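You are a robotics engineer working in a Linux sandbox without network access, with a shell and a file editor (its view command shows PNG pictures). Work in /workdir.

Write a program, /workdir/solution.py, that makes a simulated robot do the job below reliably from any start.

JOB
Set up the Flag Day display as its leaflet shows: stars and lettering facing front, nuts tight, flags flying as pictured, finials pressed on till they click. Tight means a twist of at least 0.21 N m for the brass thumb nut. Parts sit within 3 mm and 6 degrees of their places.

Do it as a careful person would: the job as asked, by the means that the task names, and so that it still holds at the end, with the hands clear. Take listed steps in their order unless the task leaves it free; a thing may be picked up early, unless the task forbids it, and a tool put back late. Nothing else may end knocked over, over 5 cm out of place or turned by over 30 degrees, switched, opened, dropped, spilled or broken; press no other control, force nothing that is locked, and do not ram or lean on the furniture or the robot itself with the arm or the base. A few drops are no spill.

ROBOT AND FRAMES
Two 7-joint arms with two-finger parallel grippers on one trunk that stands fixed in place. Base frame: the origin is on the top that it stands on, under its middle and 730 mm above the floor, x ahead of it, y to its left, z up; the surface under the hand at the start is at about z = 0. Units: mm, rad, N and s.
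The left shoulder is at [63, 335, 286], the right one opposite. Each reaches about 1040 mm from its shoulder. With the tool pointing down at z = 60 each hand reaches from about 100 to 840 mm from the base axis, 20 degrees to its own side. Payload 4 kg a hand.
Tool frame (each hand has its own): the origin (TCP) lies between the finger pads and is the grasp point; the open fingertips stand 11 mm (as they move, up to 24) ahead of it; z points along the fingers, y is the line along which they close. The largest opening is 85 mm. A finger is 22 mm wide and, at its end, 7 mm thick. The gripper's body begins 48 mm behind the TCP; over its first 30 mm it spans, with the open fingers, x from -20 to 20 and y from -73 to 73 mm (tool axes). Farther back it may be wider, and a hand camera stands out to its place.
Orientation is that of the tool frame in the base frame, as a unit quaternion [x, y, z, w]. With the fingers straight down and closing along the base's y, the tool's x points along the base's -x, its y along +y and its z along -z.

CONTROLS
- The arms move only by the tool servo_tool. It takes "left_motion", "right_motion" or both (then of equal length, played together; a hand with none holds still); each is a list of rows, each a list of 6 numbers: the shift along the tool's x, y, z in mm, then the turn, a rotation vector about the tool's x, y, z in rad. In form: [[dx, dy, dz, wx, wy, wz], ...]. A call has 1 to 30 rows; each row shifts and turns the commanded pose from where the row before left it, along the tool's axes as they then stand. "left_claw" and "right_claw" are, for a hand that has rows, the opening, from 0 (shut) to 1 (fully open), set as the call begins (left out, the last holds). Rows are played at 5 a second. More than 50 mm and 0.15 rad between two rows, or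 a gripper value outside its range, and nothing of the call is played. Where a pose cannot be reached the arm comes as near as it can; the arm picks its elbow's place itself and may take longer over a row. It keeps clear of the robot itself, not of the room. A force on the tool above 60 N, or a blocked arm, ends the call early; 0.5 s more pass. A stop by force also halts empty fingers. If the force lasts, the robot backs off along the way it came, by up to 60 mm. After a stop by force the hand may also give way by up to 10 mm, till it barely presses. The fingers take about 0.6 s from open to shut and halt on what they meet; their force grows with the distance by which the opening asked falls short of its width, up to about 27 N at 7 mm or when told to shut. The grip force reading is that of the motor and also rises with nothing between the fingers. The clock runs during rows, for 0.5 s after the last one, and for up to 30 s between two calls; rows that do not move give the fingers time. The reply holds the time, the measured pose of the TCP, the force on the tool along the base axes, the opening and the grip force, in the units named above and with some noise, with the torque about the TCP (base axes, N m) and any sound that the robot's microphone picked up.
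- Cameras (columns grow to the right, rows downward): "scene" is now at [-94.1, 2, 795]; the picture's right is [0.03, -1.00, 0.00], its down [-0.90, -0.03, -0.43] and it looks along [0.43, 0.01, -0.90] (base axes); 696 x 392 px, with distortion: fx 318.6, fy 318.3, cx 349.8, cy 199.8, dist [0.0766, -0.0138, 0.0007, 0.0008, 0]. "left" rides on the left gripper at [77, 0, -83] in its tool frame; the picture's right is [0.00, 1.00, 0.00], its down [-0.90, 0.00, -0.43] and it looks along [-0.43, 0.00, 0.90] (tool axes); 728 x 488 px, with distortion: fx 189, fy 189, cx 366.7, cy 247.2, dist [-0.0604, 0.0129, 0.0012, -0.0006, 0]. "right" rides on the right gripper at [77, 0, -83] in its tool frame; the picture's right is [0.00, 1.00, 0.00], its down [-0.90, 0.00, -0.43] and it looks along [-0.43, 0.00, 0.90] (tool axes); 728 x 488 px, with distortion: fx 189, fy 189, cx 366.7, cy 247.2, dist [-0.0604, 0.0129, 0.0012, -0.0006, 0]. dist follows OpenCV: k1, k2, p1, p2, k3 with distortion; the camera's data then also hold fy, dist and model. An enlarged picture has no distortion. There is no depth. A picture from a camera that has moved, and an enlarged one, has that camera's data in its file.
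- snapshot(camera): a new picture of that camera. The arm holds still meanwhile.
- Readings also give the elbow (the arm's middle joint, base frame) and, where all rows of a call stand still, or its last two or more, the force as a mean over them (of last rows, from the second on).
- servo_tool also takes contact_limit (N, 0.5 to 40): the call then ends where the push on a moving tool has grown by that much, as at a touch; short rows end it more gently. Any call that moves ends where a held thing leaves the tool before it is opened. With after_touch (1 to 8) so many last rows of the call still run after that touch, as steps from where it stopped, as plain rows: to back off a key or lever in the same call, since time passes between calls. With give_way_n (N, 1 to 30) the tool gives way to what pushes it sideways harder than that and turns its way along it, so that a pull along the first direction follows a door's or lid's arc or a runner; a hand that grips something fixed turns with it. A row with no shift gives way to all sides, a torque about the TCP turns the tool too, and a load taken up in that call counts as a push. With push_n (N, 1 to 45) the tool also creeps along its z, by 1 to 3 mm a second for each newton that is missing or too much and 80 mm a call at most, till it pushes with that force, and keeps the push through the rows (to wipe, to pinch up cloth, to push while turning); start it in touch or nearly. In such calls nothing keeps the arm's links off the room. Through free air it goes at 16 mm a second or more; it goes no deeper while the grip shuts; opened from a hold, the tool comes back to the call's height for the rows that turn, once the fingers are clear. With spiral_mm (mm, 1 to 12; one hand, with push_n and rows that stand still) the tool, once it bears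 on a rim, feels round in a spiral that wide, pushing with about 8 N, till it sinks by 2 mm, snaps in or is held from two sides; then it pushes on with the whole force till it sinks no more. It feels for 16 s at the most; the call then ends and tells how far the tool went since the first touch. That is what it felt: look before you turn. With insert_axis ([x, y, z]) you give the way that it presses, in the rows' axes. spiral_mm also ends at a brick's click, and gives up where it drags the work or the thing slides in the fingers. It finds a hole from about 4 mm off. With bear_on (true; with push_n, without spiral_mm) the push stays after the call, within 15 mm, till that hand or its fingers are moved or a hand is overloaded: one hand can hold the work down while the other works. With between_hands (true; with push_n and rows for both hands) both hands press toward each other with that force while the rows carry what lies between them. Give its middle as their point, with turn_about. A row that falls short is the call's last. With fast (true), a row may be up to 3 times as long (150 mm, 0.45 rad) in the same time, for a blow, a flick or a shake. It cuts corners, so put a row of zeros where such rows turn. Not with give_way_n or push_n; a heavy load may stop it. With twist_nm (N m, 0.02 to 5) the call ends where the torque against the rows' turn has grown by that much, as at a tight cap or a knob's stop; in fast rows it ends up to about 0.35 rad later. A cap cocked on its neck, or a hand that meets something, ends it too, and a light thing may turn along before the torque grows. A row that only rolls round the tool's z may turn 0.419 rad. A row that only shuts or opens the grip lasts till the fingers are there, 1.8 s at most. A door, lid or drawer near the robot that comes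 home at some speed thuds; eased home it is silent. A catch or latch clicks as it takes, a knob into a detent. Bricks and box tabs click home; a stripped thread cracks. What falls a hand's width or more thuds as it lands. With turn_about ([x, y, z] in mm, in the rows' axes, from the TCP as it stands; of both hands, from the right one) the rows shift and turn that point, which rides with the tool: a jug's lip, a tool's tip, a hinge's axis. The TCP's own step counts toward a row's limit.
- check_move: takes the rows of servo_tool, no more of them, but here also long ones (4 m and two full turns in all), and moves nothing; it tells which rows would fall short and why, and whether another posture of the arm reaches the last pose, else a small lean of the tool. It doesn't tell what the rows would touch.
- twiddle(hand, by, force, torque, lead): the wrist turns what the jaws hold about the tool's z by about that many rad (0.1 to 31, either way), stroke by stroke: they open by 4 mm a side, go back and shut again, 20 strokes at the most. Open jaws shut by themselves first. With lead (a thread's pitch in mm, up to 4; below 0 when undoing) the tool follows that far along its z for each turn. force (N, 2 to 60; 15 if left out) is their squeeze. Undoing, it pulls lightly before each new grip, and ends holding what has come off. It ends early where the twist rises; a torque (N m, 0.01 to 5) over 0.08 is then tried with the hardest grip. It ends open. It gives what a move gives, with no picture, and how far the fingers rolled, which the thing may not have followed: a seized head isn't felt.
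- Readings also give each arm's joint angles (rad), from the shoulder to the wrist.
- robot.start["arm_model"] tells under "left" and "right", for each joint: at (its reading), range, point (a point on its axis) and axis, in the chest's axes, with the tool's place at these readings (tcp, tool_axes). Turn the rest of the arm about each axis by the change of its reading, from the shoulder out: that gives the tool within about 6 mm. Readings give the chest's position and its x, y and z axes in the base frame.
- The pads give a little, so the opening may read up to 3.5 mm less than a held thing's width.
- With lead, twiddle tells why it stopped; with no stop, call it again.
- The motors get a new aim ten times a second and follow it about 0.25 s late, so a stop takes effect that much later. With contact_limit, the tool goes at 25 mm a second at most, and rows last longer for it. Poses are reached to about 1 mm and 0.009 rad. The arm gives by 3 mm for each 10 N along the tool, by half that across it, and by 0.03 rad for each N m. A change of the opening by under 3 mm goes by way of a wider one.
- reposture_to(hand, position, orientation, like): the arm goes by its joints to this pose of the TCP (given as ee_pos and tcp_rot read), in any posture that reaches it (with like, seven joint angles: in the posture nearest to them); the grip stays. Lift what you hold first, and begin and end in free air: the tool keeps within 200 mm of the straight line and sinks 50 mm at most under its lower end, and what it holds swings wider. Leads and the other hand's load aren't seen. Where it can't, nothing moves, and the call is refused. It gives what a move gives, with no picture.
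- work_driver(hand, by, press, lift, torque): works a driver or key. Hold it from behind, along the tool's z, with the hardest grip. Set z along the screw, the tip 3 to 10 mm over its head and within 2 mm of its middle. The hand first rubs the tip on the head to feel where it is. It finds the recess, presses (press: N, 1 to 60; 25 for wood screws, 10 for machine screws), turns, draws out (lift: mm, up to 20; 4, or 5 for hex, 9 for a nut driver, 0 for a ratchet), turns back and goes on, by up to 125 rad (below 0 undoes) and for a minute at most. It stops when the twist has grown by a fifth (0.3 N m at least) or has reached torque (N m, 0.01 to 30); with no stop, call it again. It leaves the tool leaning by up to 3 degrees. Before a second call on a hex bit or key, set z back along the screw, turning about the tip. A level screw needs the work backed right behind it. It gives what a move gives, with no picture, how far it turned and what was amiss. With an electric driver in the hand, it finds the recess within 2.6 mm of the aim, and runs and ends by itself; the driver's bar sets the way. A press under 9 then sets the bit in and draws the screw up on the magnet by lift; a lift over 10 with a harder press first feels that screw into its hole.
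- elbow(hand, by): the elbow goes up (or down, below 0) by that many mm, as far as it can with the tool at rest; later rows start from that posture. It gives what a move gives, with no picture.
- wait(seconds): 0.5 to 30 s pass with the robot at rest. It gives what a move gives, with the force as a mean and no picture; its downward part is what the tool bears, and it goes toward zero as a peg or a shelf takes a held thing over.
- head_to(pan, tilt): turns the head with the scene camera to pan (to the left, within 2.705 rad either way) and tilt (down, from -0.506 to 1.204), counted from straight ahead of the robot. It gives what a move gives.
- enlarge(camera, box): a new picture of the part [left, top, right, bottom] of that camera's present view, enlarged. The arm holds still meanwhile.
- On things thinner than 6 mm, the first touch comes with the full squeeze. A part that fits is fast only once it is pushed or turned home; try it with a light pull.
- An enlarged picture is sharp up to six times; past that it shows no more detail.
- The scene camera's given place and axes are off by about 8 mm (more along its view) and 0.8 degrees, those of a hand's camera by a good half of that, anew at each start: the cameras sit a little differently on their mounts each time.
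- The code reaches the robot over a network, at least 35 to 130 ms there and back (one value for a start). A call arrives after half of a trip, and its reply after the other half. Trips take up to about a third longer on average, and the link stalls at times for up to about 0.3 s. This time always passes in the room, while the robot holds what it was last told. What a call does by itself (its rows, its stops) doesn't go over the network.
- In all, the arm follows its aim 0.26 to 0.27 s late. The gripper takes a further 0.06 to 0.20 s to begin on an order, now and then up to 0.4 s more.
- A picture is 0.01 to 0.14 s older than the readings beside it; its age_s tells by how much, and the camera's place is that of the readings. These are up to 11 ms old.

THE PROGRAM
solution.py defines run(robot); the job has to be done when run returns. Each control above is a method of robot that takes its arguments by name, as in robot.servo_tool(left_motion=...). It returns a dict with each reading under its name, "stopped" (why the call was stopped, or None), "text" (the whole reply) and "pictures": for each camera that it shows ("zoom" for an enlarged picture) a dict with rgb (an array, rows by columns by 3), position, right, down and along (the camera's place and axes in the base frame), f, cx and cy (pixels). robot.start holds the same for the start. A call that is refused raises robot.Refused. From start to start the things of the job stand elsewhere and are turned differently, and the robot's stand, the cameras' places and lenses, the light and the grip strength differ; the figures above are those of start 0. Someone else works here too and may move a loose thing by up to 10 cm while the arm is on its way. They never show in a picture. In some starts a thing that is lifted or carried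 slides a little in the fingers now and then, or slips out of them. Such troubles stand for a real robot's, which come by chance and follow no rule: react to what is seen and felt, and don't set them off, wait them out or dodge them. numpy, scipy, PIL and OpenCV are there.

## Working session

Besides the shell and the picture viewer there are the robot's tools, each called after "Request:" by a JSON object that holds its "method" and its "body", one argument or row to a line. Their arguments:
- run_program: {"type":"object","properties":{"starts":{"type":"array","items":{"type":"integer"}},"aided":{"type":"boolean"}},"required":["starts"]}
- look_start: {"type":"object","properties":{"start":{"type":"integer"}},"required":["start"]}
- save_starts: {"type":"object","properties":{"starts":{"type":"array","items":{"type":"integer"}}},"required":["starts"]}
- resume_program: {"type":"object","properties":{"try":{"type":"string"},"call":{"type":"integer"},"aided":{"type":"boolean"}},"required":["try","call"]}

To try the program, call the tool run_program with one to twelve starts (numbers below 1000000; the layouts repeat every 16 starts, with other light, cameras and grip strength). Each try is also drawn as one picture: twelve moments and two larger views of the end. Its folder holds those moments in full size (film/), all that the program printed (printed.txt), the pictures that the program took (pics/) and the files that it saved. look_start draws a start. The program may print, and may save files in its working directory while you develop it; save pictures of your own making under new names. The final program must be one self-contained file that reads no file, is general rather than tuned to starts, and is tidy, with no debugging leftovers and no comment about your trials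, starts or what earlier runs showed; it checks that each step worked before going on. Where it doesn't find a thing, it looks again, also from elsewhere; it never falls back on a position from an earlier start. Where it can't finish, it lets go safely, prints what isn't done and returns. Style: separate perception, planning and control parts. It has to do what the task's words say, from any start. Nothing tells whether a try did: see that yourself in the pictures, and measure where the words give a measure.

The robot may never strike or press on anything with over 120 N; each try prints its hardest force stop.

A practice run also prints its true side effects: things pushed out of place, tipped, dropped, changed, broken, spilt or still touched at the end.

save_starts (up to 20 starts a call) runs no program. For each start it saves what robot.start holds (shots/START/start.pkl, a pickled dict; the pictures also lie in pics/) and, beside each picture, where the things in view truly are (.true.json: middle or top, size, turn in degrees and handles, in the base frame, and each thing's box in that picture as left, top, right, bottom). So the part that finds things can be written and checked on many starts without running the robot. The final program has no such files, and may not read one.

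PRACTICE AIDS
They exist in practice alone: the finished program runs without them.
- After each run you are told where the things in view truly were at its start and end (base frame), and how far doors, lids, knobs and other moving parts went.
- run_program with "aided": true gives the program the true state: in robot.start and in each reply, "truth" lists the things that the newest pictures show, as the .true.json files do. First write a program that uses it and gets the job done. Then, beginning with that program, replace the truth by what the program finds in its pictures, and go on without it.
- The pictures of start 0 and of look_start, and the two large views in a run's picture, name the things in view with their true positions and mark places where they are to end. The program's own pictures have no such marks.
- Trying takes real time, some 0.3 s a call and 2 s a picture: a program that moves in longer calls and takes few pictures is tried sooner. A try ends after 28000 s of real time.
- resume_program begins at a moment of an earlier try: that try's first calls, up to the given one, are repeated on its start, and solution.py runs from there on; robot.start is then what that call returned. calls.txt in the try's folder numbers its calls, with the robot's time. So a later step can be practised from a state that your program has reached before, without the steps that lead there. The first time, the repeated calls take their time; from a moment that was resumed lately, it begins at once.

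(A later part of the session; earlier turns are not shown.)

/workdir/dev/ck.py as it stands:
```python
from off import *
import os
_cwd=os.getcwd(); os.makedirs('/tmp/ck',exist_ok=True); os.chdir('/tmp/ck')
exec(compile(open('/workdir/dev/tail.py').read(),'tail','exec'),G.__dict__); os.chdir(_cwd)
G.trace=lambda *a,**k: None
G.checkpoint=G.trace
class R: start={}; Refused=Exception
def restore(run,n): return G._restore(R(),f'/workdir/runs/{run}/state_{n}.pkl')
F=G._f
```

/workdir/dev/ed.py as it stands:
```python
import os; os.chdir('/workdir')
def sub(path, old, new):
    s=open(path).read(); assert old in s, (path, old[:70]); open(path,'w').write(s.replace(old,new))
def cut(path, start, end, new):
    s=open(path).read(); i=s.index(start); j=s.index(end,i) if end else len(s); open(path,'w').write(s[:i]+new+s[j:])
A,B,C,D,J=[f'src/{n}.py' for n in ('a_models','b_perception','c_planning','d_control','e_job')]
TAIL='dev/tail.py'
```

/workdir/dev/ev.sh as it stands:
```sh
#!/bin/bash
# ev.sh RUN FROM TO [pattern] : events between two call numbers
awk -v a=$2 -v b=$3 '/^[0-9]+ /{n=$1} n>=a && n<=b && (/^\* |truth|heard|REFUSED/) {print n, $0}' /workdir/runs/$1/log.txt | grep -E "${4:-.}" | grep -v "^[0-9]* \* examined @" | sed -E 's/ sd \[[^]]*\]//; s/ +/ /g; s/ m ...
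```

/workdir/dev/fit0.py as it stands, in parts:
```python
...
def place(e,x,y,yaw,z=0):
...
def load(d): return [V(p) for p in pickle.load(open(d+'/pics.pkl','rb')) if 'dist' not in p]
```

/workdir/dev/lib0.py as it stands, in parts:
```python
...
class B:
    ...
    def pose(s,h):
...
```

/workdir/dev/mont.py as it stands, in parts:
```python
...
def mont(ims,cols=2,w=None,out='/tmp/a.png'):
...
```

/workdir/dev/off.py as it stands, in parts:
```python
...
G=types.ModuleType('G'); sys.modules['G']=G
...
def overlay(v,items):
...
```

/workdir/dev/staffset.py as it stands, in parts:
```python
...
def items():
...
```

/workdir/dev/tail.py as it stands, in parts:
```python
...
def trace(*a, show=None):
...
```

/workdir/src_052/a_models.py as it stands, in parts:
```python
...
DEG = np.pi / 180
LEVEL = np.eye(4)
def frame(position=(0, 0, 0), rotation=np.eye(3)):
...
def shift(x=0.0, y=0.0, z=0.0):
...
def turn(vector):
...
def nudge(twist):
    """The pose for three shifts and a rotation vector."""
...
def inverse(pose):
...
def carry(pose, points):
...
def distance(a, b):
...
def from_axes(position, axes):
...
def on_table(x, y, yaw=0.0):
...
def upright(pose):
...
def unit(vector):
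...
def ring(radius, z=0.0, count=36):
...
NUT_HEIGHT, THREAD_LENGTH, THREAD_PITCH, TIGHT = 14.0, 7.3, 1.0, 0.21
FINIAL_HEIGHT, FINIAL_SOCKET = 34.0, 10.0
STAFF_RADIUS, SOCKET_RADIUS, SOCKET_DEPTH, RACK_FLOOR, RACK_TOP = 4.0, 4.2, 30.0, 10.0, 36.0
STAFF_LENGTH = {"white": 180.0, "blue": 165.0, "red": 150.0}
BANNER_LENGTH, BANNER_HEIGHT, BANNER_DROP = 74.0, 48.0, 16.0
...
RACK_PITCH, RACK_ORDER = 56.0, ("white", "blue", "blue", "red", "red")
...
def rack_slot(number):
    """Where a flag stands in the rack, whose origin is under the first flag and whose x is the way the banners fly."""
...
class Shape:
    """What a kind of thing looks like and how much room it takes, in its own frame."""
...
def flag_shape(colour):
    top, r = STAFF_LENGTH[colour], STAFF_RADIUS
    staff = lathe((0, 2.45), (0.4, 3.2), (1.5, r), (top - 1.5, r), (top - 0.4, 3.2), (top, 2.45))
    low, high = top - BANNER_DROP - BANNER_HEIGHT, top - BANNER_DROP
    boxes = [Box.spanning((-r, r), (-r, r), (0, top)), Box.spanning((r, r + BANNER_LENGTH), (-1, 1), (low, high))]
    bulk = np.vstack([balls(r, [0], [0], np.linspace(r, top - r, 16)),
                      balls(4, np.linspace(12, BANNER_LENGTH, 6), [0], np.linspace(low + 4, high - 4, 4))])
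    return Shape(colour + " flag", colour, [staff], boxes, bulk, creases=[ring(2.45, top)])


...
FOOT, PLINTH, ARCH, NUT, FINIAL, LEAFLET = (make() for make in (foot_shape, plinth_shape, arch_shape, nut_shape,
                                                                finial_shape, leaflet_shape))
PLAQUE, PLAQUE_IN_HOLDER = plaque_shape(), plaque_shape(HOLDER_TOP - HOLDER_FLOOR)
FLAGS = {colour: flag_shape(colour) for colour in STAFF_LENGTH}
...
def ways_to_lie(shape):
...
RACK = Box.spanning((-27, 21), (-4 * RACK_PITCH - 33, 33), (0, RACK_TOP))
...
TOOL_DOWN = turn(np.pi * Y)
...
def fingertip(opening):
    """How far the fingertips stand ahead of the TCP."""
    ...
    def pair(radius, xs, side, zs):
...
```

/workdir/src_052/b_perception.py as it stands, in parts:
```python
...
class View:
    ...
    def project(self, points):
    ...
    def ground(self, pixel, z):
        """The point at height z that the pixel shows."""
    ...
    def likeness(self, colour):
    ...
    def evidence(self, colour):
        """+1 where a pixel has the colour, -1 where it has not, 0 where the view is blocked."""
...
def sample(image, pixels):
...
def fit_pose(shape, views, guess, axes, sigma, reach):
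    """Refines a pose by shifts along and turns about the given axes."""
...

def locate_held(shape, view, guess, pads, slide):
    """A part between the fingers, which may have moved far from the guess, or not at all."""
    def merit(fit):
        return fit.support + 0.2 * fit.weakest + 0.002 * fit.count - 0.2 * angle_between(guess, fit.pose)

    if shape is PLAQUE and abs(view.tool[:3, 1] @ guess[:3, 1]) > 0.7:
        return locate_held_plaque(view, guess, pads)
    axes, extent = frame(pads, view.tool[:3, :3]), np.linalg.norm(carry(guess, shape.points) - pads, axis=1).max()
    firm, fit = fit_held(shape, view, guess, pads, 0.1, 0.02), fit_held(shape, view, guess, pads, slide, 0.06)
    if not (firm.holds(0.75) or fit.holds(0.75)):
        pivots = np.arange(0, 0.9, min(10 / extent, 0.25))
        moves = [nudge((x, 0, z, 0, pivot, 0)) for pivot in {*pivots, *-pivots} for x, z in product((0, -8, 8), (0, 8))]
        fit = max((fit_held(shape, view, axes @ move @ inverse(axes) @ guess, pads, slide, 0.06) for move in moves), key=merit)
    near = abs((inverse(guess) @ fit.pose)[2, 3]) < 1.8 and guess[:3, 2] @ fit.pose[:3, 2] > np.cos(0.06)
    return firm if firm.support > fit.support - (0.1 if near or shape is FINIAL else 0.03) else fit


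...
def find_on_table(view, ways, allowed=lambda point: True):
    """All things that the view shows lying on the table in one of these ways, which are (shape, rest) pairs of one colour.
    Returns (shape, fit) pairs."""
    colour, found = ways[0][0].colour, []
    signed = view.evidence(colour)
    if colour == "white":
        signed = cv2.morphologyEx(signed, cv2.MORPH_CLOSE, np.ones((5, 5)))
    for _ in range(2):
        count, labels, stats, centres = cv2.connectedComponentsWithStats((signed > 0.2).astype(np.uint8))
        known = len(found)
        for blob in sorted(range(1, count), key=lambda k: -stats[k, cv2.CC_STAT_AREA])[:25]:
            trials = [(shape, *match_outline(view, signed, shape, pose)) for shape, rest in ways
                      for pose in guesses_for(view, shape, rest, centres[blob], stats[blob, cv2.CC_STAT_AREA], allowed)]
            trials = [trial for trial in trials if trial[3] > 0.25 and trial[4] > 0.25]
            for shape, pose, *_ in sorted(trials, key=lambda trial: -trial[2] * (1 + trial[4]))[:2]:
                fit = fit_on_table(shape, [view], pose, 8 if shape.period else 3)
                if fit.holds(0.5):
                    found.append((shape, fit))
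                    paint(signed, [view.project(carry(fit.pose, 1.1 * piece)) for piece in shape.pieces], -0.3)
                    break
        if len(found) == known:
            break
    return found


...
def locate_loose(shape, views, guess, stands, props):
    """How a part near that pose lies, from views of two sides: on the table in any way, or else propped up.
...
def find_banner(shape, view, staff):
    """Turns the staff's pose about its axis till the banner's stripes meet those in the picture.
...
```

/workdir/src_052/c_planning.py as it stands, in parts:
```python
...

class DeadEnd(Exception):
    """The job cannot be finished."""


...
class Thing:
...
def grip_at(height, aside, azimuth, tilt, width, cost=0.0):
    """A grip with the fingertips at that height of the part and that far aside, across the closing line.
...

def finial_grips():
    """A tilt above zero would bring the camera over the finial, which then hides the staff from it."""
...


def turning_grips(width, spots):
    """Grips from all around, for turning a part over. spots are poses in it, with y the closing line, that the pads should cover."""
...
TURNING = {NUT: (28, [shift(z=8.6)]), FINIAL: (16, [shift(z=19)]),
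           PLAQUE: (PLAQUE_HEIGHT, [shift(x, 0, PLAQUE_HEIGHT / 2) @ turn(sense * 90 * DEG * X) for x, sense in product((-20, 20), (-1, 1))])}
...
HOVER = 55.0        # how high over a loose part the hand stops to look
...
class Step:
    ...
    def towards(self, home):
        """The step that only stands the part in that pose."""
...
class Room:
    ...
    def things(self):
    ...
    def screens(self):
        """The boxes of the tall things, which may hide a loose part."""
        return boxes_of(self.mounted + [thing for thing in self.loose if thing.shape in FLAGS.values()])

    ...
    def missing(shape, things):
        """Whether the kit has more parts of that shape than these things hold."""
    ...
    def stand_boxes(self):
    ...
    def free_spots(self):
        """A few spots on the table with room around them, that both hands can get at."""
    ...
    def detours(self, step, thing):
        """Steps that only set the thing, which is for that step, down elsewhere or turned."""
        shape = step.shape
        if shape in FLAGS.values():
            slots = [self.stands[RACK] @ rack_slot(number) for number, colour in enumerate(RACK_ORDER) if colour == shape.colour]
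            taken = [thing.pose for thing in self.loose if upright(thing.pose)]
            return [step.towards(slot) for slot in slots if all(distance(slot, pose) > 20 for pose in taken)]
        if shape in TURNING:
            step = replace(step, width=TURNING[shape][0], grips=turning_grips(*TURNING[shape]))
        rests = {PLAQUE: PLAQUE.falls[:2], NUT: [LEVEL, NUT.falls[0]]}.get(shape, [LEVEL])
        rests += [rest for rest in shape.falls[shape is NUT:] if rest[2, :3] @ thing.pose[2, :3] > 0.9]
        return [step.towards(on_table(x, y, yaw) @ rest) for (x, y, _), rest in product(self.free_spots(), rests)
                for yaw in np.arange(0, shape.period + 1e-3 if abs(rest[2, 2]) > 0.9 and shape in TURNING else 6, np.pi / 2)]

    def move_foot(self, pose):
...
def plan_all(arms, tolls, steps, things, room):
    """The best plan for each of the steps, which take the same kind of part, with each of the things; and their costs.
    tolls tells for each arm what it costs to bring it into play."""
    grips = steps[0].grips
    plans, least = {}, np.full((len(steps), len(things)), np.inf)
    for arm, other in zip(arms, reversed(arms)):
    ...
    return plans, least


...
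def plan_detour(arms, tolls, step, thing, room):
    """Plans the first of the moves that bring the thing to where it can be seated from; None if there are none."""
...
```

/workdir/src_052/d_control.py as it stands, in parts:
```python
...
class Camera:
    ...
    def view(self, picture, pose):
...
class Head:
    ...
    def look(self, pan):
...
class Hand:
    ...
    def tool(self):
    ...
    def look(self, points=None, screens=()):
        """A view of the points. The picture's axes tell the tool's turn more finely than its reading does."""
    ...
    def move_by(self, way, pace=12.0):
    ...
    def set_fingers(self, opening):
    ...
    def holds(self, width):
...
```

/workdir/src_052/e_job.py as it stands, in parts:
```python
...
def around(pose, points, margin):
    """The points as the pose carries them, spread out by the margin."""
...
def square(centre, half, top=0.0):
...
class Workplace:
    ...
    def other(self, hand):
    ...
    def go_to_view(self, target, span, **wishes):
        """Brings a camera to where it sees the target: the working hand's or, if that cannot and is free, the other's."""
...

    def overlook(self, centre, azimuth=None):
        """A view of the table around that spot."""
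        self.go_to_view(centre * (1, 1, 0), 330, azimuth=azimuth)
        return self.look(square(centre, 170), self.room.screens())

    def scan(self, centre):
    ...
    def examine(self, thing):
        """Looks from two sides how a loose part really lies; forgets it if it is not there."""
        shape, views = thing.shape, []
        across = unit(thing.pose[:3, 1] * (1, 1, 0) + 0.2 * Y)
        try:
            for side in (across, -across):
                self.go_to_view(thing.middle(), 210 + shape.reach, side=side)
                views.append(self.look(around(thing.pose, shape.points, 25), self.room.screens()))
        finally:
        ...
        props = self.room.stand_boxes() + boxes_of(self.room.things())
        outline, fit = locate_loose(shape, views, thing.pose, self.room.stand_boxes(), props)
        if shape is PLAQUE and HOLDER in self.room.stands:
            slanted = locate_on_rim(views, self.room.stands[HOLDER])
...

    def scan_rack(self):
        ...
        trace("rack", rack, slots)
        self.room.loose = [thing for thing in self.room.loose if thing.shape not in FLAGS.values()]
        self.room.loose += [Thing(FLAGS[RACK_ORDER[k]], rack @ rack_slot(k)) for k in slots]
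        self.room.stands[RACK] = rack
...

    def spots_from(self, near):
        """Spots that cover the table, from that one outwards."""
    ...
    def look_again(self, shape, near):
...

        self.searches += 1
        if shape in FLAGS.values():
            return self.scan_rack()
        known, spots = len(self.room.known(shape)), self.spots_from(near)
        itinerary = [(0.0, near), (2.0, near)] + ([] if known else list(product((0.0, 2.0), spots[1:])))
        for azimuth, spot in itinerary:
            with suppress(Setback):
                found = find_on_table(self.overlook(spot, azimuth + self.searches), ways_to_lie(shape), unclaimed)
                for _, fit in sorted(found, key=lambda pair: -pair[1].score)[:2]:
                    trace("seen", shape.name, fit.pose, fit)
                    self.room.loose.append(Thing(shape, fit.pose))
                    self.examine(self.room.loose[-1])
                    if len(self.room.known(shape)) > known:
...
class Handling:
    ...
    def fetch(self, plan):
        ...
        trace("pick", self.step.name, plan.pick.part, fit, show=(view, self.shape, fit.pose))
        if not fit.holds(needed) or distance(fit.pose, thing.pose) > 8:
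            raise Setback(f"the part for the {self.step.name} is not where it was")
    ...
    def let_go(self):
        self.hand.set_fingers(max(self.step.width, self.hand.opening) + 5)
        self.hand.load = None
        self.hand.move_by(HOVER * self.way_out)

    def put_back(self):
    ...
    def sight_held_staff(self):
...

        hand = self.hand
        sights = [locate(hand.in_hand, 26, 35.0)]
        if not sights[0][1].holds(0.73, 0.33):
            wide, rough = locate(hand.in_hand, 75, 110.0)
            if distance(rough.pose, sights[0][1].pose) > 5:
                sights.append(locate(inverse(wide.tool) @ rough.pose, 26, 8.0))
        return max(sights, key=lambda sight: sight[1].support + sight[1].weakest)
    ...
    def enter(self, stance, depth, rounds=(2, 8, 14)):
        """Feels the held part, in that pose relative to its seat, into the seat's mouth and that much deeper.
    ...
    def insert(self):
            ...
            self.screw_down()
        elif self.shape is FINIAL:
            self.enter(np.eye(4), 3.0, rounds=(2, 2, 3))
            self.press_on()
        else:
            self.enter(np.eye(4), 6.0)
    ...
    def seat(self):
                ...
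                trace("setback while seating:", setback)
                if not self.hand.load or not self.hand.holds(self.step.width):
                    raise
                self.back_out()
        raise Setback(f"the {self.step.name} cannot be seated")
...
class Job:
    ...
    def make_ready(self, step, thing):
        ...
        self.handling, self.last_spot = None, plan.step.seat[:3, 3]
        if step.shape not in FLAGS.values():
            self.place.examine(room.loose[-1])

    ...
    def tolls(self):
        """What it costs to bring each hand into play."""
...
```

View /tmp/a.png

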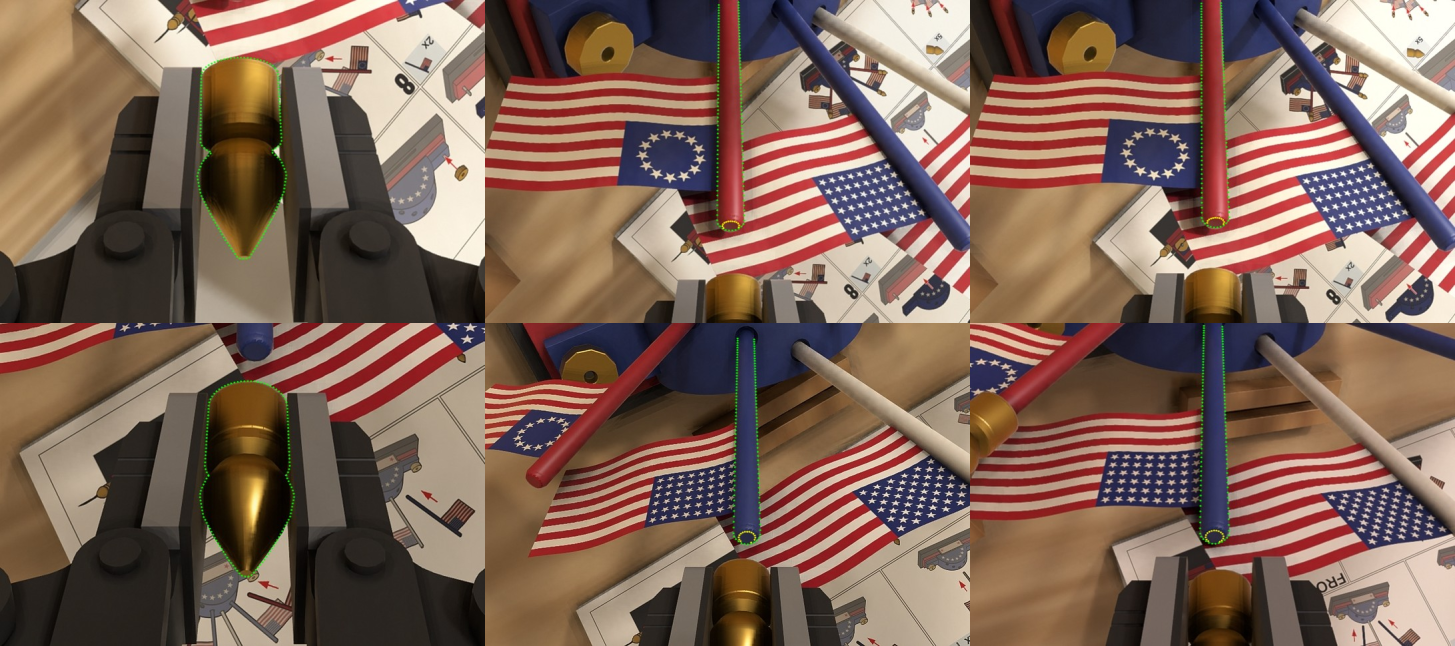

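```bash
cd /workdir/dev; cat > t81.py <<'E'
from ck import *
run='053_start159'; ims=[]
for n in (487,491,500,510,519,572,646,448):
    v=load(run,n); pads=carry(v.tool,(fingertip(v.opening)-8)*Z); guess=v.tool@v.in_hand
    old=locate_held(FINIAL,v,guess,pads,2.0)
    t=time.time(); fits=[]
    for pivot,roll,z,x in product((-0.4,0,0.4),(-0.35,0.35),(0,8,16),(0,)):
        tip=carry(v.tool,(fingertip(v.opening)-2)*Z)
        ax=frame(tip,v.tool[:3,:3])
        g=ax@nudge((x,0,z-6,roll,pivot,0))@frame((0,0,0),TOOL_DOWN[:3,:3])@shift(z=-20)
        f=fit_pose(FINIAL,[v],g,g@shift(z=20),(4,1,4,0.15,0.15,0),5); fits.append(f)
    b=max(fits,key=lambda f:f.score)
    print(n,v.opening,F(inverse(v.tool)@old.pose),'%.2f/%.2f %d'%(old.support,old.weakest,old.count),'|',F(inverse(v.tool)@b.pose),'%.2f/%.2f %d'%(b.support,b.weakest,b.count),'%.1f'%(time.time()-t))
    ims.append(overlay(v,[(FINIAL,b.pose)]))
mont(ims,4)
E
python3 t81.py
```

```text
487 14.7 <-7.68 0.50 34.98 | -179.89 27.85 -179.99> 0.73/0.65 61 | <-0.49 6.29 38.63 | -162.54 0.46 -179.84> 0.95/0.92 88 0.6
491 14.7 <-14.45 -0.50 34.04 | 179.49 42.85 -179.99> 0.85/0.63 73 | <-0.24 6.26 38.36 | -162.69 0.14 -179.95> 0.87/0.77 83 0.6
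500 14.7 <-12.41 -0.73 37.71 | 179.67 30.48 -179.98> 0.72/0.47 61 | <-0.36 6.28 38.53 | -162.69 -1.00 -176.66> 0.92/0.89 86 0.6
510 14.7 <-16.41 -0.60 36.23 | 179.02 44.13 -179.80> 0.79/0.70 66 | <-0.71 6.35 39.15 | -162.40 -1.43 -176.75> 0.97/0.89 90 0.6
519 14.7 <-15.63 -0.74 33.54 | 178.78 43.34 -179.94> 0.87/0.72 74 | <-1.83 6.38 38.88 | -162.47 -1.20 -176.68> 0.93/0.81 83 0.6
572 14.7 <-15.65 -0.71 39.97 | 178.23 30.51 -179.96> 0.82/0.68 64 | <-2.43 6.59 38.96 | -161.92 -0.74 -176.41> 0.90/0.76 79 0.6
646 15.5 <4.96 -0.13 32.02 | 179.36 -46.19 -179.99> 0.90/0.79 134 | <-12.47 -3.30 49.76 | 167.65 29.45 173.41> 0.71/0.43 49 0.6
448 15.7 <-4.89 0.09 31.38 | -179.68 -16.13 -180.00> 0.90/0.87 133 | <-10.70 -0.31 36.08 | -179.28 30.81 -173.95> 0.59/0.19 56 0.6
```

View /tmp/a.png

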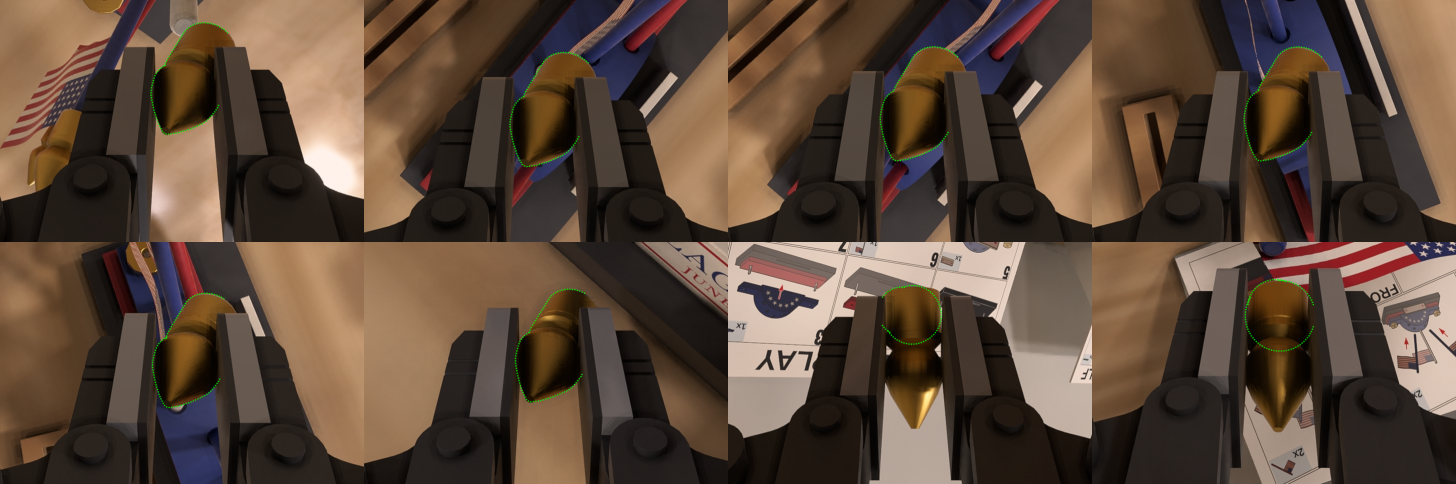

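```bash
cd /workdir/dev; python3 - <<'E'
from ed import *
sub(B,'''def locate_held(shape, view, guess, pads, slide):''','''def locate_tipped_finial(view, guess, pads):
    """A finial that has slid down till one fingertip caught in its neck and tipped it sideways."""
    bulb = frame(pads, view.tool[:3, :3])
    starts = [bulb @ nudge((0, 0, slide, roll, pivot, 0)) @ TOOL_DOWN @ shift(z=-20)
              for slide, roll, pivot in product((0, 8), (-0.33, 0.33), (-0.7, -0.35, 0, 0.35))]
    fits = [fit_pose(FINIAL, [view], start, start @ shift(z=20), (4, 1, 4, 0.15, 0.15, 0), 5) for start in starts]
    return max(fits, key=lambda fit: fit.score * (abs(fit.pose[:3, 2] @ view.tool[:3, 1]) > TIPPED))


def locate_held(shape, view, guess, pads, slide):''')
sub(B,'def locate_tipped_finial(view, guess, pads):','def locate_tipped_finial(view, pads):')
sub(B,'''    near = abs((inverse(guess) @ fit.pose)[2, 3]) < 1.8''','''    if shape is FINIAL and not firm.holds(0.8):
        tipped = locate_tipped_finial(view, pads)
        if tipped.holds(0.8) and tipped.score > max(firm.score, fit.score):
            return tipped
    near = abs((inverse(guess) @ fit.pose)[2, 3]) < 1.8''')
sub(A,'''FINIAL_HEIGHT, FINIAL_SOCKET = 34.0, 10.0
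''','''FINIAL_HEIGHT, FINIAL_SOCKET = 34.0, 10.0
TIPPED = 0.15       # a finial that leans more than this towards one finger is held by its neck
''')
sub(C,'''class DeadEnd(Exception):''','''class BadGrip(Setback):
    """The part cannot be seated unless it is set down and taken anew."""


class DeadEnd(Exception):''')
sub(J,'''        elif self.shape is FINIAL:
            self.enter(''','''        elif self.shape is FINIAL:
            if abs(self.hand.in_hand[1, 2]) > TIPPED:
                raise BadGrip(f"the {self.step.name} has tipped in the fingers")
            self.enter(''')
sub(J,'''                if not self.hand.load or not self.hand.holds(self.step.width):
                    raise
''','''                if isinstance(setback, BadGrip) or not self.hand.load or not self.hand.holds(self.step.width):
                    raise
''')
sub(J,'''        if not fit.holds(needed) or distance(fit.pose, thing.pose) > 8:''','''        if not fit.holds(needed, 0.3 * (self.shape in (PLINTH, ARCH))) or distance(fit.pose, thing.pose) > 8:''')
sub(B,'count, labels, stats, centres','count, _, stats, centres')
E
cat > t82.py <<'E'
from ck import *
import re
n_t=0; n=0
for d in sorted(glob.glob('/workdir/runs/053_*')):
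    run=d.split('/')[-1]; cur=None
    for l in open(d+'/log.txt'):
        if m:=re.match(r'(\d+) enlar',l): k=int(m[1])
        elif l.startswith('* plan'): cur=l
        elif l.startswith('* in hand') and 'finial' in cur:
            v=load(run,k); pads=carry(v.tool,(fingertip(v.opening)-8)*Z); f=locate_held(FINIAL,v,v.tool@v.in_hand,pads,2.0); n+=1
            h=inverse(v.tool)@f.pose
            if abs(h[1,2])>TIPPED or (run.endswith('159') and 485<k<575): print(run,k,F(h),'%.2f %d'%(f.support,f.count))
print(n)
E
python3 t82.py; W=150 ./ev.sh 050_start143 520 560 '\* ' | head -20; ls ../runs/050_start143/v5[2-5]*
```

```text
053_start159 487 <-0.45 6.28 38.53 | -162.59 0.56 -179.82> 0.96 89
053_start159 491 <-1.13 6.32 39.92 | -162.50 0.30 176.87> 0.90 84
053_start159 500 <-0.35 6.28 38.51 | -162.69 -0.84 -177.08> 0.91 85
053_start159 510 <-0.55 6.33 38.82 | -162.47 -1.08 -177.12> 0.96 89
053_start159 519 <-15.63 -0.74 33.54 | 178.78 43.34 -179.94> 0.87 74
053_start159 533 <-15.73 -0.74 33.46 | 178.56 43.44 -179.94> 0.87 73
053_start159 542 <-15.77 -0.75 33.43 | 178.37 43.56 -179.94> 0.90 74
053_start159 552 <-15.83 -0.81 33.39 | 178.31 43.64 -179.93> 0.88 72
053_start159 561 <-15.90 -0.82 33.34 | 178.17 43.73 -179.92> 0.91 73
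053_start159 572 <-2.34 6.58 38.80 | -161.95 0.54 -179.82> 0.89 78
78
520 * SETBACK the right red flag cannot be seated
524 * staff <0.00 0.00 0.00 | 0.00 0.00 0.00> fit[sup 0.00/0.00 n 0 v [0. 0. 0.]] @o083
525 * staff <0.00 0.00 0.00 | -0.00 0.00 0.00> fit[sup 0.00/0.00 n 0 v [0. 0. 0.]] @o084
525 * in hand <0.00 0.00 0.00 | 0.00 0.00 0.00> fit[sup 0.00/0.00 n 0 v [0. 0. 0.]] @o085
527 * enter [0.0, 0.0] <-0.23 1.03 19.3 | 0.16 0.12 -0.19>
530 * plan right red flag left 1.16 <-11.3 -6.56 162.9 | 180.0 -22.0 30.0> <296.0 -56.2 54.2 | 0.00 44.0 -88.1>
533 * pick right red flag <272.5 -275.3 10.0 | -0.03 2.15 -69.6> fit[sup 0.26/0.00 n 7 v [-0.2 -0.33 0. ]] @o086
533 * SETBACK the part for the right red flag is not where it was
540 * rack <432.0 -218.5 0.00 | 0.00 0.00 -69.5> [4]
540 * edge -478.2 -402.2
540 * plan left red flag left 0.72 <-0.00 -0.65 162.6 | 180.0 -11.0 90.0> <294.5 -9.03 54.2 | 0.00 44.0 91.8>
544 * pick left red flag <220.9 -293.7 10.0 | 0.00 2.00 -69.5> fit[sup 0.98/0.97 n 63 v [0.07 0.14 0. ]] @o087
552 * staff <1.12 2.34 -0.02 | 0.88 -0.30 -0.09> fit[sup 1.00/1.00 n 89 v [-0.09 0.34 0. ]] @o088
552 * in hand <1.12 2.34 -0.02 | 0.88 -0.30 -0.09> fit[sup 1.00/1.00 n 89 v [-0.09 0.34 0. ]] @o089
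553 * base [0.24, -1.72, 0.23] fit[sup 0.98/0.83 n 156 v [-0.29 1.66 0. ]] @o090
555 * enter [0.0, 0.0] <1.26 0.33 20.2 | -0.04 -0.26 0.22>
555 * down <0.63 0.16 20.2 | -0.04 -0.26 0.22>
557 * home <1.41 0.57 -0.15 | -0.04 -0.11 0.24>
../runs/050_start143/v524.pkl
../runs/050_start143/v525.pkl
../runs/050_start143/v533.pkl
../runs/050_start143/v538.pkl
../runs/050_start143/v540.pkl
../runs/050_start143/v544.pkl
../runs/050_start143/v552.pkl
../runs/050_start143/v553.pkl
```

```bash
cd /workdir/dev; python3 - <<'E'
from off import *
vs=[load('050_start143',n) for n in (538,540)]
mont([v.rgb for v in vs]+[np.repeat((v.likeness('red')*255).astype(np.uint8)[...,None],3,2) for v in vs],2)
E
```

```text
(no output)
```

View /tmp/a.png

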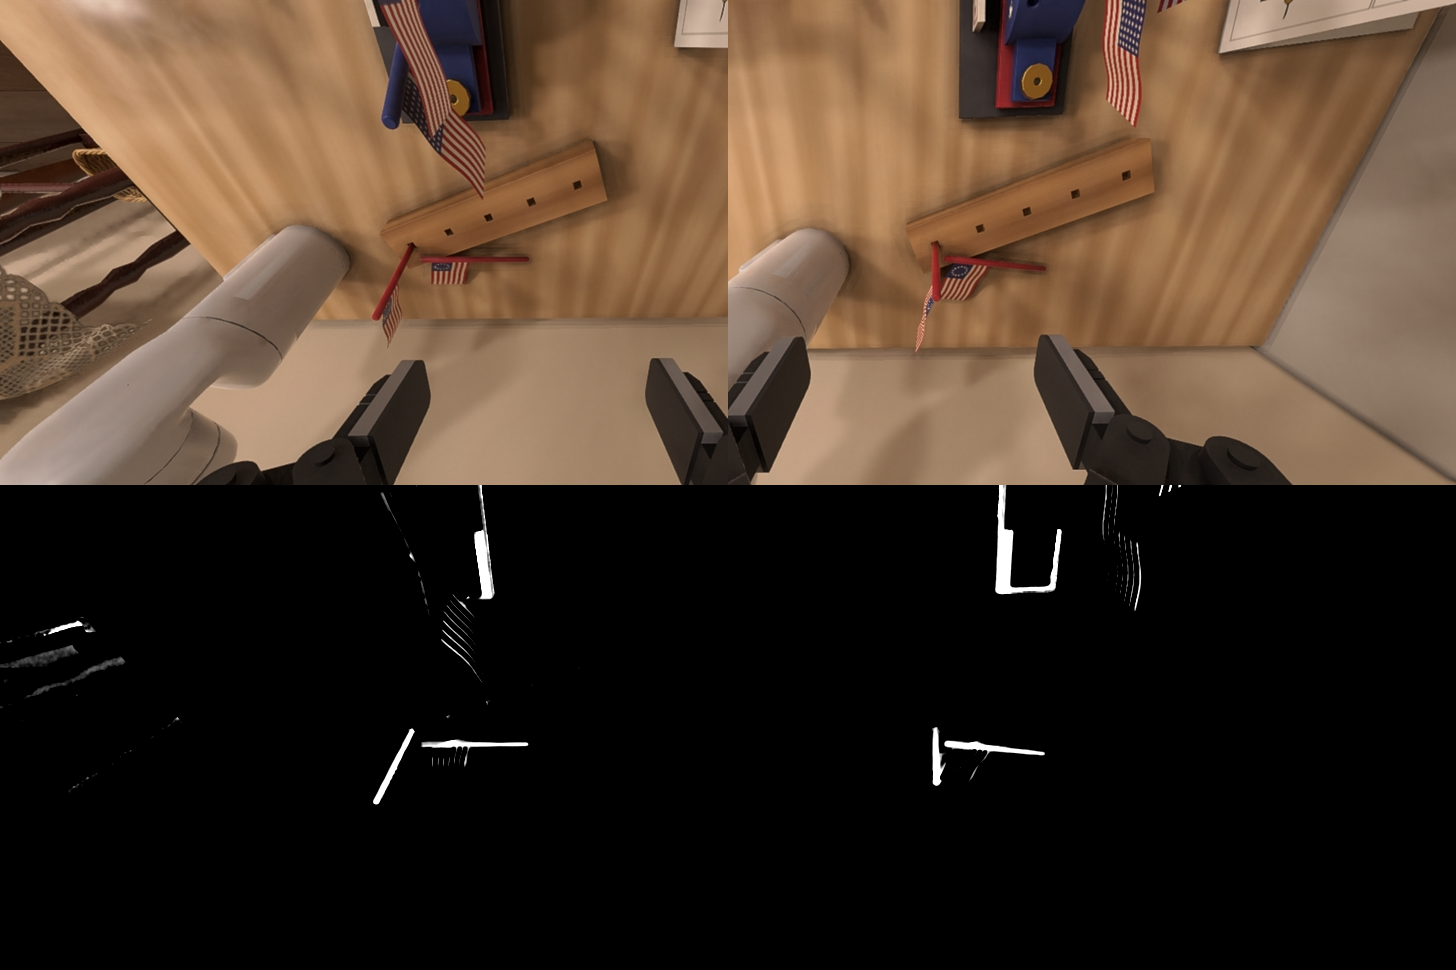

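```bash
cd /workdir/dev; python3 - <<'E'
from ed import *
sub(A,'''    return Shape(colour + " flag", colour, [staff], boxes, bulk, creases=[ring(2.45, top)])''','''    flat = [shift(z=r) @ turn(sense * 90 * DEG * X) @ shift(-20, 0, -top / 2) for sense in (1, -1)]
    return Shape(colour + " flag", colour, [staff], boxes, bulk, creases=[ring(2.45, top)], falls=flat)''')
open(B,'a').write('''

# ---- Fallen flags ----

def staff_pose(shape, middle, axis):
    side = unit(np.cross(axis, Z + 1e-3 * X))
    return from_axes(middle, (side, np.cross(axis, side), axis)) @ shift(z=-shape.height / 2)


def staff_scores(shape, sights, middles, axes):
    """How much it looks as if staffs with these middles and axes were there, from 0 to 1. sights are (view, evidence) pairs."""
    marks = np.r_[np.linspace(-0.48, 0.48, 20), -0.53, 0.53] * shape.height
    line, total = middles[:, None] + marks[:, None] * axes[:, None], 0
    for view, signed in sights:
        aside = 9 * unit(np.cross(axes, middles - view.eye))[:, None]
        on, left, right = (sample(signed, view.project(line + side * aside)) for side in (0, -1, 1))
        total += (on - (left + right) / 2)[:, :-2].mean(axis=1) / 2 - 0.05 * (1 + on[:, -2:].mean(axis=1))
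    return total / len(sights)


def climb_to_staff(shape, sights, middle, axis, rise):
    """The best staff near that one, by ever narrower random tries; it may lie higher by about rise. Returns its pose and score."""
    random, tries = np.random.default_rng(0), 3000
    lines = np.r_[middle, axis] + random.normal(size=(tries, 6)) * (12, 12, rise, 0.1, 0.1, rise / 100)
    for _ in range(12):
        scores = staff_scores(shape, sights, lines[:, :3], unit(lines[:, 3:]))
        best = lines[np.argsort(-scores)[:tries // 30]]
        lines = random.multivariate_normal(best.mean(axis=0), 1.5 * np.cov(best.T), tries)
    return staff_pose(shape, best[0, :3], unit(best[0, 3:])), scores.max()


def find_fallen_staff(shape, view, allowed):
    """The pose of the line in the picture that looks most like a staff lying on the table, in a list; empty if there is none."""
    signed, random = view.evidence(shape.colour), np.random.default_rng(0)
    pixels = random.permutation(np.argwhere(cv2.erode(signed, np.ones((3, 3))) > 0.2))[:1500, ::-1]
    spots = np.array([spot for pixel in pixels if allowed(spot := view.ground(pixel, STAFF_RADIUS))])
    if len(spots) < 5:
        return []
    middles, others = spots[random.integers(len(spots), size=(2, 20000))]
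    axes = unit(others - middles)
    best = staff_scores(shape, [(view, signed)], middles, axes).argmax()
    pose, score = climb_to_staff(shape, [(view, signed)], middles[best], axes[best], 0.0)
    return [pose] if score > 0.35 else []


def locate_fallen_flag(shape, views, guess):
    """How a flag near that pose lies or leans, from views of two sides. The fit holds only if the banner is found too."""
    sights = [(view, view.evidence(shape.colour)) for view in views]
    start, _ = climb_to_staff(shape, sights, carry(guess, shape.middle), guess[:3, 2], 25.0)
    fit = fit_pose(shape, views, start, start @ frame(shape.middle), (2, 2, 3, 0.02, 0.02, 0), 3)
    reversed_ = fit.pose @ shift(z=shape.height) @ turn(np.pi * X)
    fit.pose, agreement = max((find_banner(shape, view, pose) for view, pose in product(views, (fit.pose, reversed_))), key=lambda pair: pair[1])
    trace("banner", agreement)
    return fit if agreement > 0.45 else replace(fit, count=0)
''')
sub(C,'''def finial_grips():''','''def fallen_flag_grips(shape):
    """On the bare staff below the banner, with the fingertips' corners just down on the table when the flag lies flat."""
    bare = shape.height - BANNER_DROP - BANNER_HEIGHT
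    return [grip_at(bare - below, 3.7 - 9 * np.cos(tilt * DEG), azimuth, tilt, 8, 1.0 + 0.02 * below - 0.25 * (tilt / 30) ** 2 - tilt / 100)
            for below, azimuth, tilt in product((20, 30, 40), (90, 270), (35, 45, 55, 65, 90))]


def finial_grips():''')
sub(C,'''        shape = step.shape
        if shape in FLAGS.values():
            slots = [self.stands[RACK] @ rack_slot(number) for number, colour in enumerate(RACK_ORDER) if colour == shape.colour]
            taken = [thing.pose for thing in self.loose if upright(thing.pose)]
            return [step.towards(slot) for slot in slots if all(distance(slot, pose) > 20 for pose in taken)]
        if shape in TURNING:
            step = replace(step, width=TURNING[shape][0], grips=turning_grips(*TURNING[shape]))
        rests = {PLAQUE: PLAQUE.falls[:2], NUT: [LEVEL, NUT.falls[0]]}.get(shape, [LEVEL])
        rests += [rest for rest in shape.falls[shape is NUT:] if rest[2, :3] @ thing.pose[2, :3] > 0.9]
        return [step.towards(on_table(x, y, yaw) @ rest) for (x, y, _), rest in product(self.free_spots(), rests)
                for yaw in np.arange(0, shape.period + 1e-3 if abs(rest[2, 2]) > 0.9 and shape in TURNING else 6, np.pi / 2)]
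''','''        shape, homes = step.shape, []
        rests = {PLAQUE: PLAQUE.falls[:2], NUT: [LEVEL, NUT.falls[0]]}.get(shape, [LEVEL])
        if shape in FLAGS.values():
            slots = [self.stands[RACK] @ rack_slot(number) for number, colour in enumerate(RACK_ORDER) if colour == shape.colour]
            taken = [other.pose for other in self.loose if upright(other.pose)]
            rests, homes = [], [slot for slot in slots if all(distance(slot, pose) > 20 for pose in taken)]
        elif shape in TURNING:
            step = replace(step, width=TURNING[shape][0], grips=turning_grips(*TURNING[shape]))
        rests += [rest for rest in shape.falls[shape is NUT:] if rest[2, :3] @ thing.pose[2, :3] > 0.9]
        homes += [on_table(x, y, yaw) @ rest for (x, y, _), rest in product(self.free_spots(), rests)
                  for yaw in np.arange(0, shape.period + 1e-3 if abs(rest[2, 2]) > 0.9 and shape in TURNING else 6, np.pi / 2)]
        return [step.towards(home) for home in homes]
''')
sub(C,'''    grips = steps[0].grips
    plans, least =''','''    shape, grips = steps[0].shape, steps[0].grips
    if shape in FLAGS.values() and not all(upright(thing.pose) for thing in things):
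        grips = grips + fallen_flag_grips(shape)
    plans, least =''')
sub(J,'''        across = unit(thing.pose[:3, 1] * (1, 1, 0) + 0.2 * Y)
''','''        flag = shape in FLAGS.values()
        across = unit(np.cross(Z, thing.pose[:3, 2]) if flag else thing.pose[:3, 1] * (1, 1, 0) + 0.2 * Y)
''')
sub(J,'''around(thing.pose, shape.points, 25), self.room.screens()))''','''around(thing.pose, shape.points, 85 if flag else 25), self.room.screens()))''')
sub(J,'''        outline, fit = locate_loose(shape, views, thing.pose, self.room.stand_boxes(), props)
''','''        if flag:
            outline, fit = shape, locate_fallen_flag(shape, views, thing.pose)
        else:
            outline, fit = locate_loose(shape, views, thing.pose, self.room.stand_boxes(), props)
''')
sub(C,'''[thing for thing in self.loose if thing.shape in FLAGS.values()])''','''[thing for thing in self.loose if thing.shape in FLAGS.values() and upright(thing.pose)])''')
sub(J,'''[thing for thing in self.room.loose if thing.shape not in FLAGS.values()]
''','''[thing for thing in self.room.loose if thing.shape not in FLAGS.values() or thing.certainty]
''')
sub(J,'''    def overlook(self, centre, azimuth=None):
        """A view of the table around that spot."""
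        self.go_to_view(centre * (1, 1, 0), 330, azimuth=azimuth)
        return self.look(square(centre, 170), self.room.screens())
''','''    def overlook(self, centre, azimuth=None, half=170):
        """A view of the table around that spot."""
        self.go_to_view(centre * (1, 1, 0), 330, azimuth=azimuth)
        return self.look(square(centre, half), self.room.screens())
''')
sub(J,'''        self.searches += 1
        if shape in FLAGS.values():
            return self.scan_rack()
        known, spots = len(self.room.known(shape)), self.spots_from(near)
''','''        def likely_poses(spot, azimuth):
            if shape in FLAGS.values():
                return find_fallen_staff(shape, self.overlook(spot, azimuth, 250), unclaimed)
            found = find_on_table(self.overlook(spot, azimuth), ways_to_lie(shape), unclaimed)
            return [fit.pose for _, fit in sorted(found, key=lambda pair: -pair[1].score)[:2]]

        self.searches += 1
        if shape in FLAGS.values():
            self.scan_rack()
            if not self.room.missing(shape, self.room.things()):
                return
        known, spots = len(self.room.known(shape)), self.spots_from(near)
''')
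sub(J,'''                found = find_on_table(self.overlook(spot, azimuth + self.searches), ways_to_lie(shape), unclaimed)
                for _, fit in sorted(found, key=lambda pair: -pair[1].score)[:2]:
                    trace("seen", shape.name, fit.pose, fit)
                    self.room.loose.append(Thing(shape, fit.pose))
''','''                for pose in likely_poses(spot, azimuth + self.searches):
                    trace("seen", shape.name, pose)
                    self.room.loose.append(Thing(shape, pose))
''')
sub(J,'''        self.hand.set_fingers(max(self.step.width, self.hand.opening) + 5)
        self.hand.load = None
        self.hand.move_by(HOVER * self.way_out)
''','''        hand = self.hand
        under_banner = hand.load in FLAGS.values() and carry(inverse(hand.held), hand.pads)[2] < self.shape.height - BANNER_HEIGHT
        hand.set_fingers(max(self.step.width, hand.opening) + 5)
        hand.load = None
        hand.move_by(HOVER * (-hand.tool[:3, 2] if under_banner else self.way_out))
''')
sub(J,'''        if step.shape not in FLAGS.values():
            self.place.examine(room.loose[-1])''','''        if not (step.shape in FLAGS.values() and upright(plan.step.seat)):
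            self.place.examine(room.loose[-1])''')
E
cat > t83.py <<'E'
from ck import *
run='050_start143'; job=restore(run,540); P=job.place; room=P.room; shape=FLAGS['red']
vs=[load(run,n) for n in (538,540)]
for v in vs: v.screens+=room.screens()
G.trace=lambda *a,**k: print(*a)
for v in vs:
    t=time.time(); r=find_fallen_staff(shape,v,P.on_free_table); print([F(p) for p in r],time.time()-t)
t=time.time(); f=locate_fallen_flag(shape,vs,r[0]); print(F(f.pose),F(f),time.time()-t)
mont([overlay(v,[(shape,f.pose)])[200:330,150:600].repeat(3,0).repeat(3,1) for v in vs],1)
G.trace=lambda *a,**k: None
th=Thing(shape,f.pose,50); room.loose.append(th)
t=time.time(); steps=[s for s in job.stages[6] if s.thing is None]
plans,c=plan_all(job.arms,job.tolls(),steps,[th],room); print(c,time.time()-t)
for k,p in plans.items(): print(p.step.name,p.arm.side,F(p.grip.tool),p.cost)
t=time.time(); p=plan_detour(job.arms,job.tolls(),steps[0],th,room); print(p and (F(p.step.seat),p.arm.side,F(p.grip.tool),p.cost),time.time()-t)
E
python3 t83.py
```

```text
Traceback (most recent call last):
  File "/workdir/dev/t83.py", line 2, in <module>
    run='050_start143'; job=restore(run,540); P=job.place; room=P.room; shape=FLAGS['red']
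                            ~~~~~~~^^^^^^^^^
  File "/workdir/dev/ck.py", line 8, in restore
    def restore(run,n): return G._restore(R(),f'/workdir/runs/{run}/state_{n}.pkl')
                               ~~~~~~~~~~^^^^^^^^^^^^^^^^^^^^^^^^^^^^^^^^^^^^^^^^^^
  File "tail", line 44, in _restore
FileNotFoundError: [Errno 2] No such file or directory: '/workdir/runs/050_start143/state_540.pkl'
```

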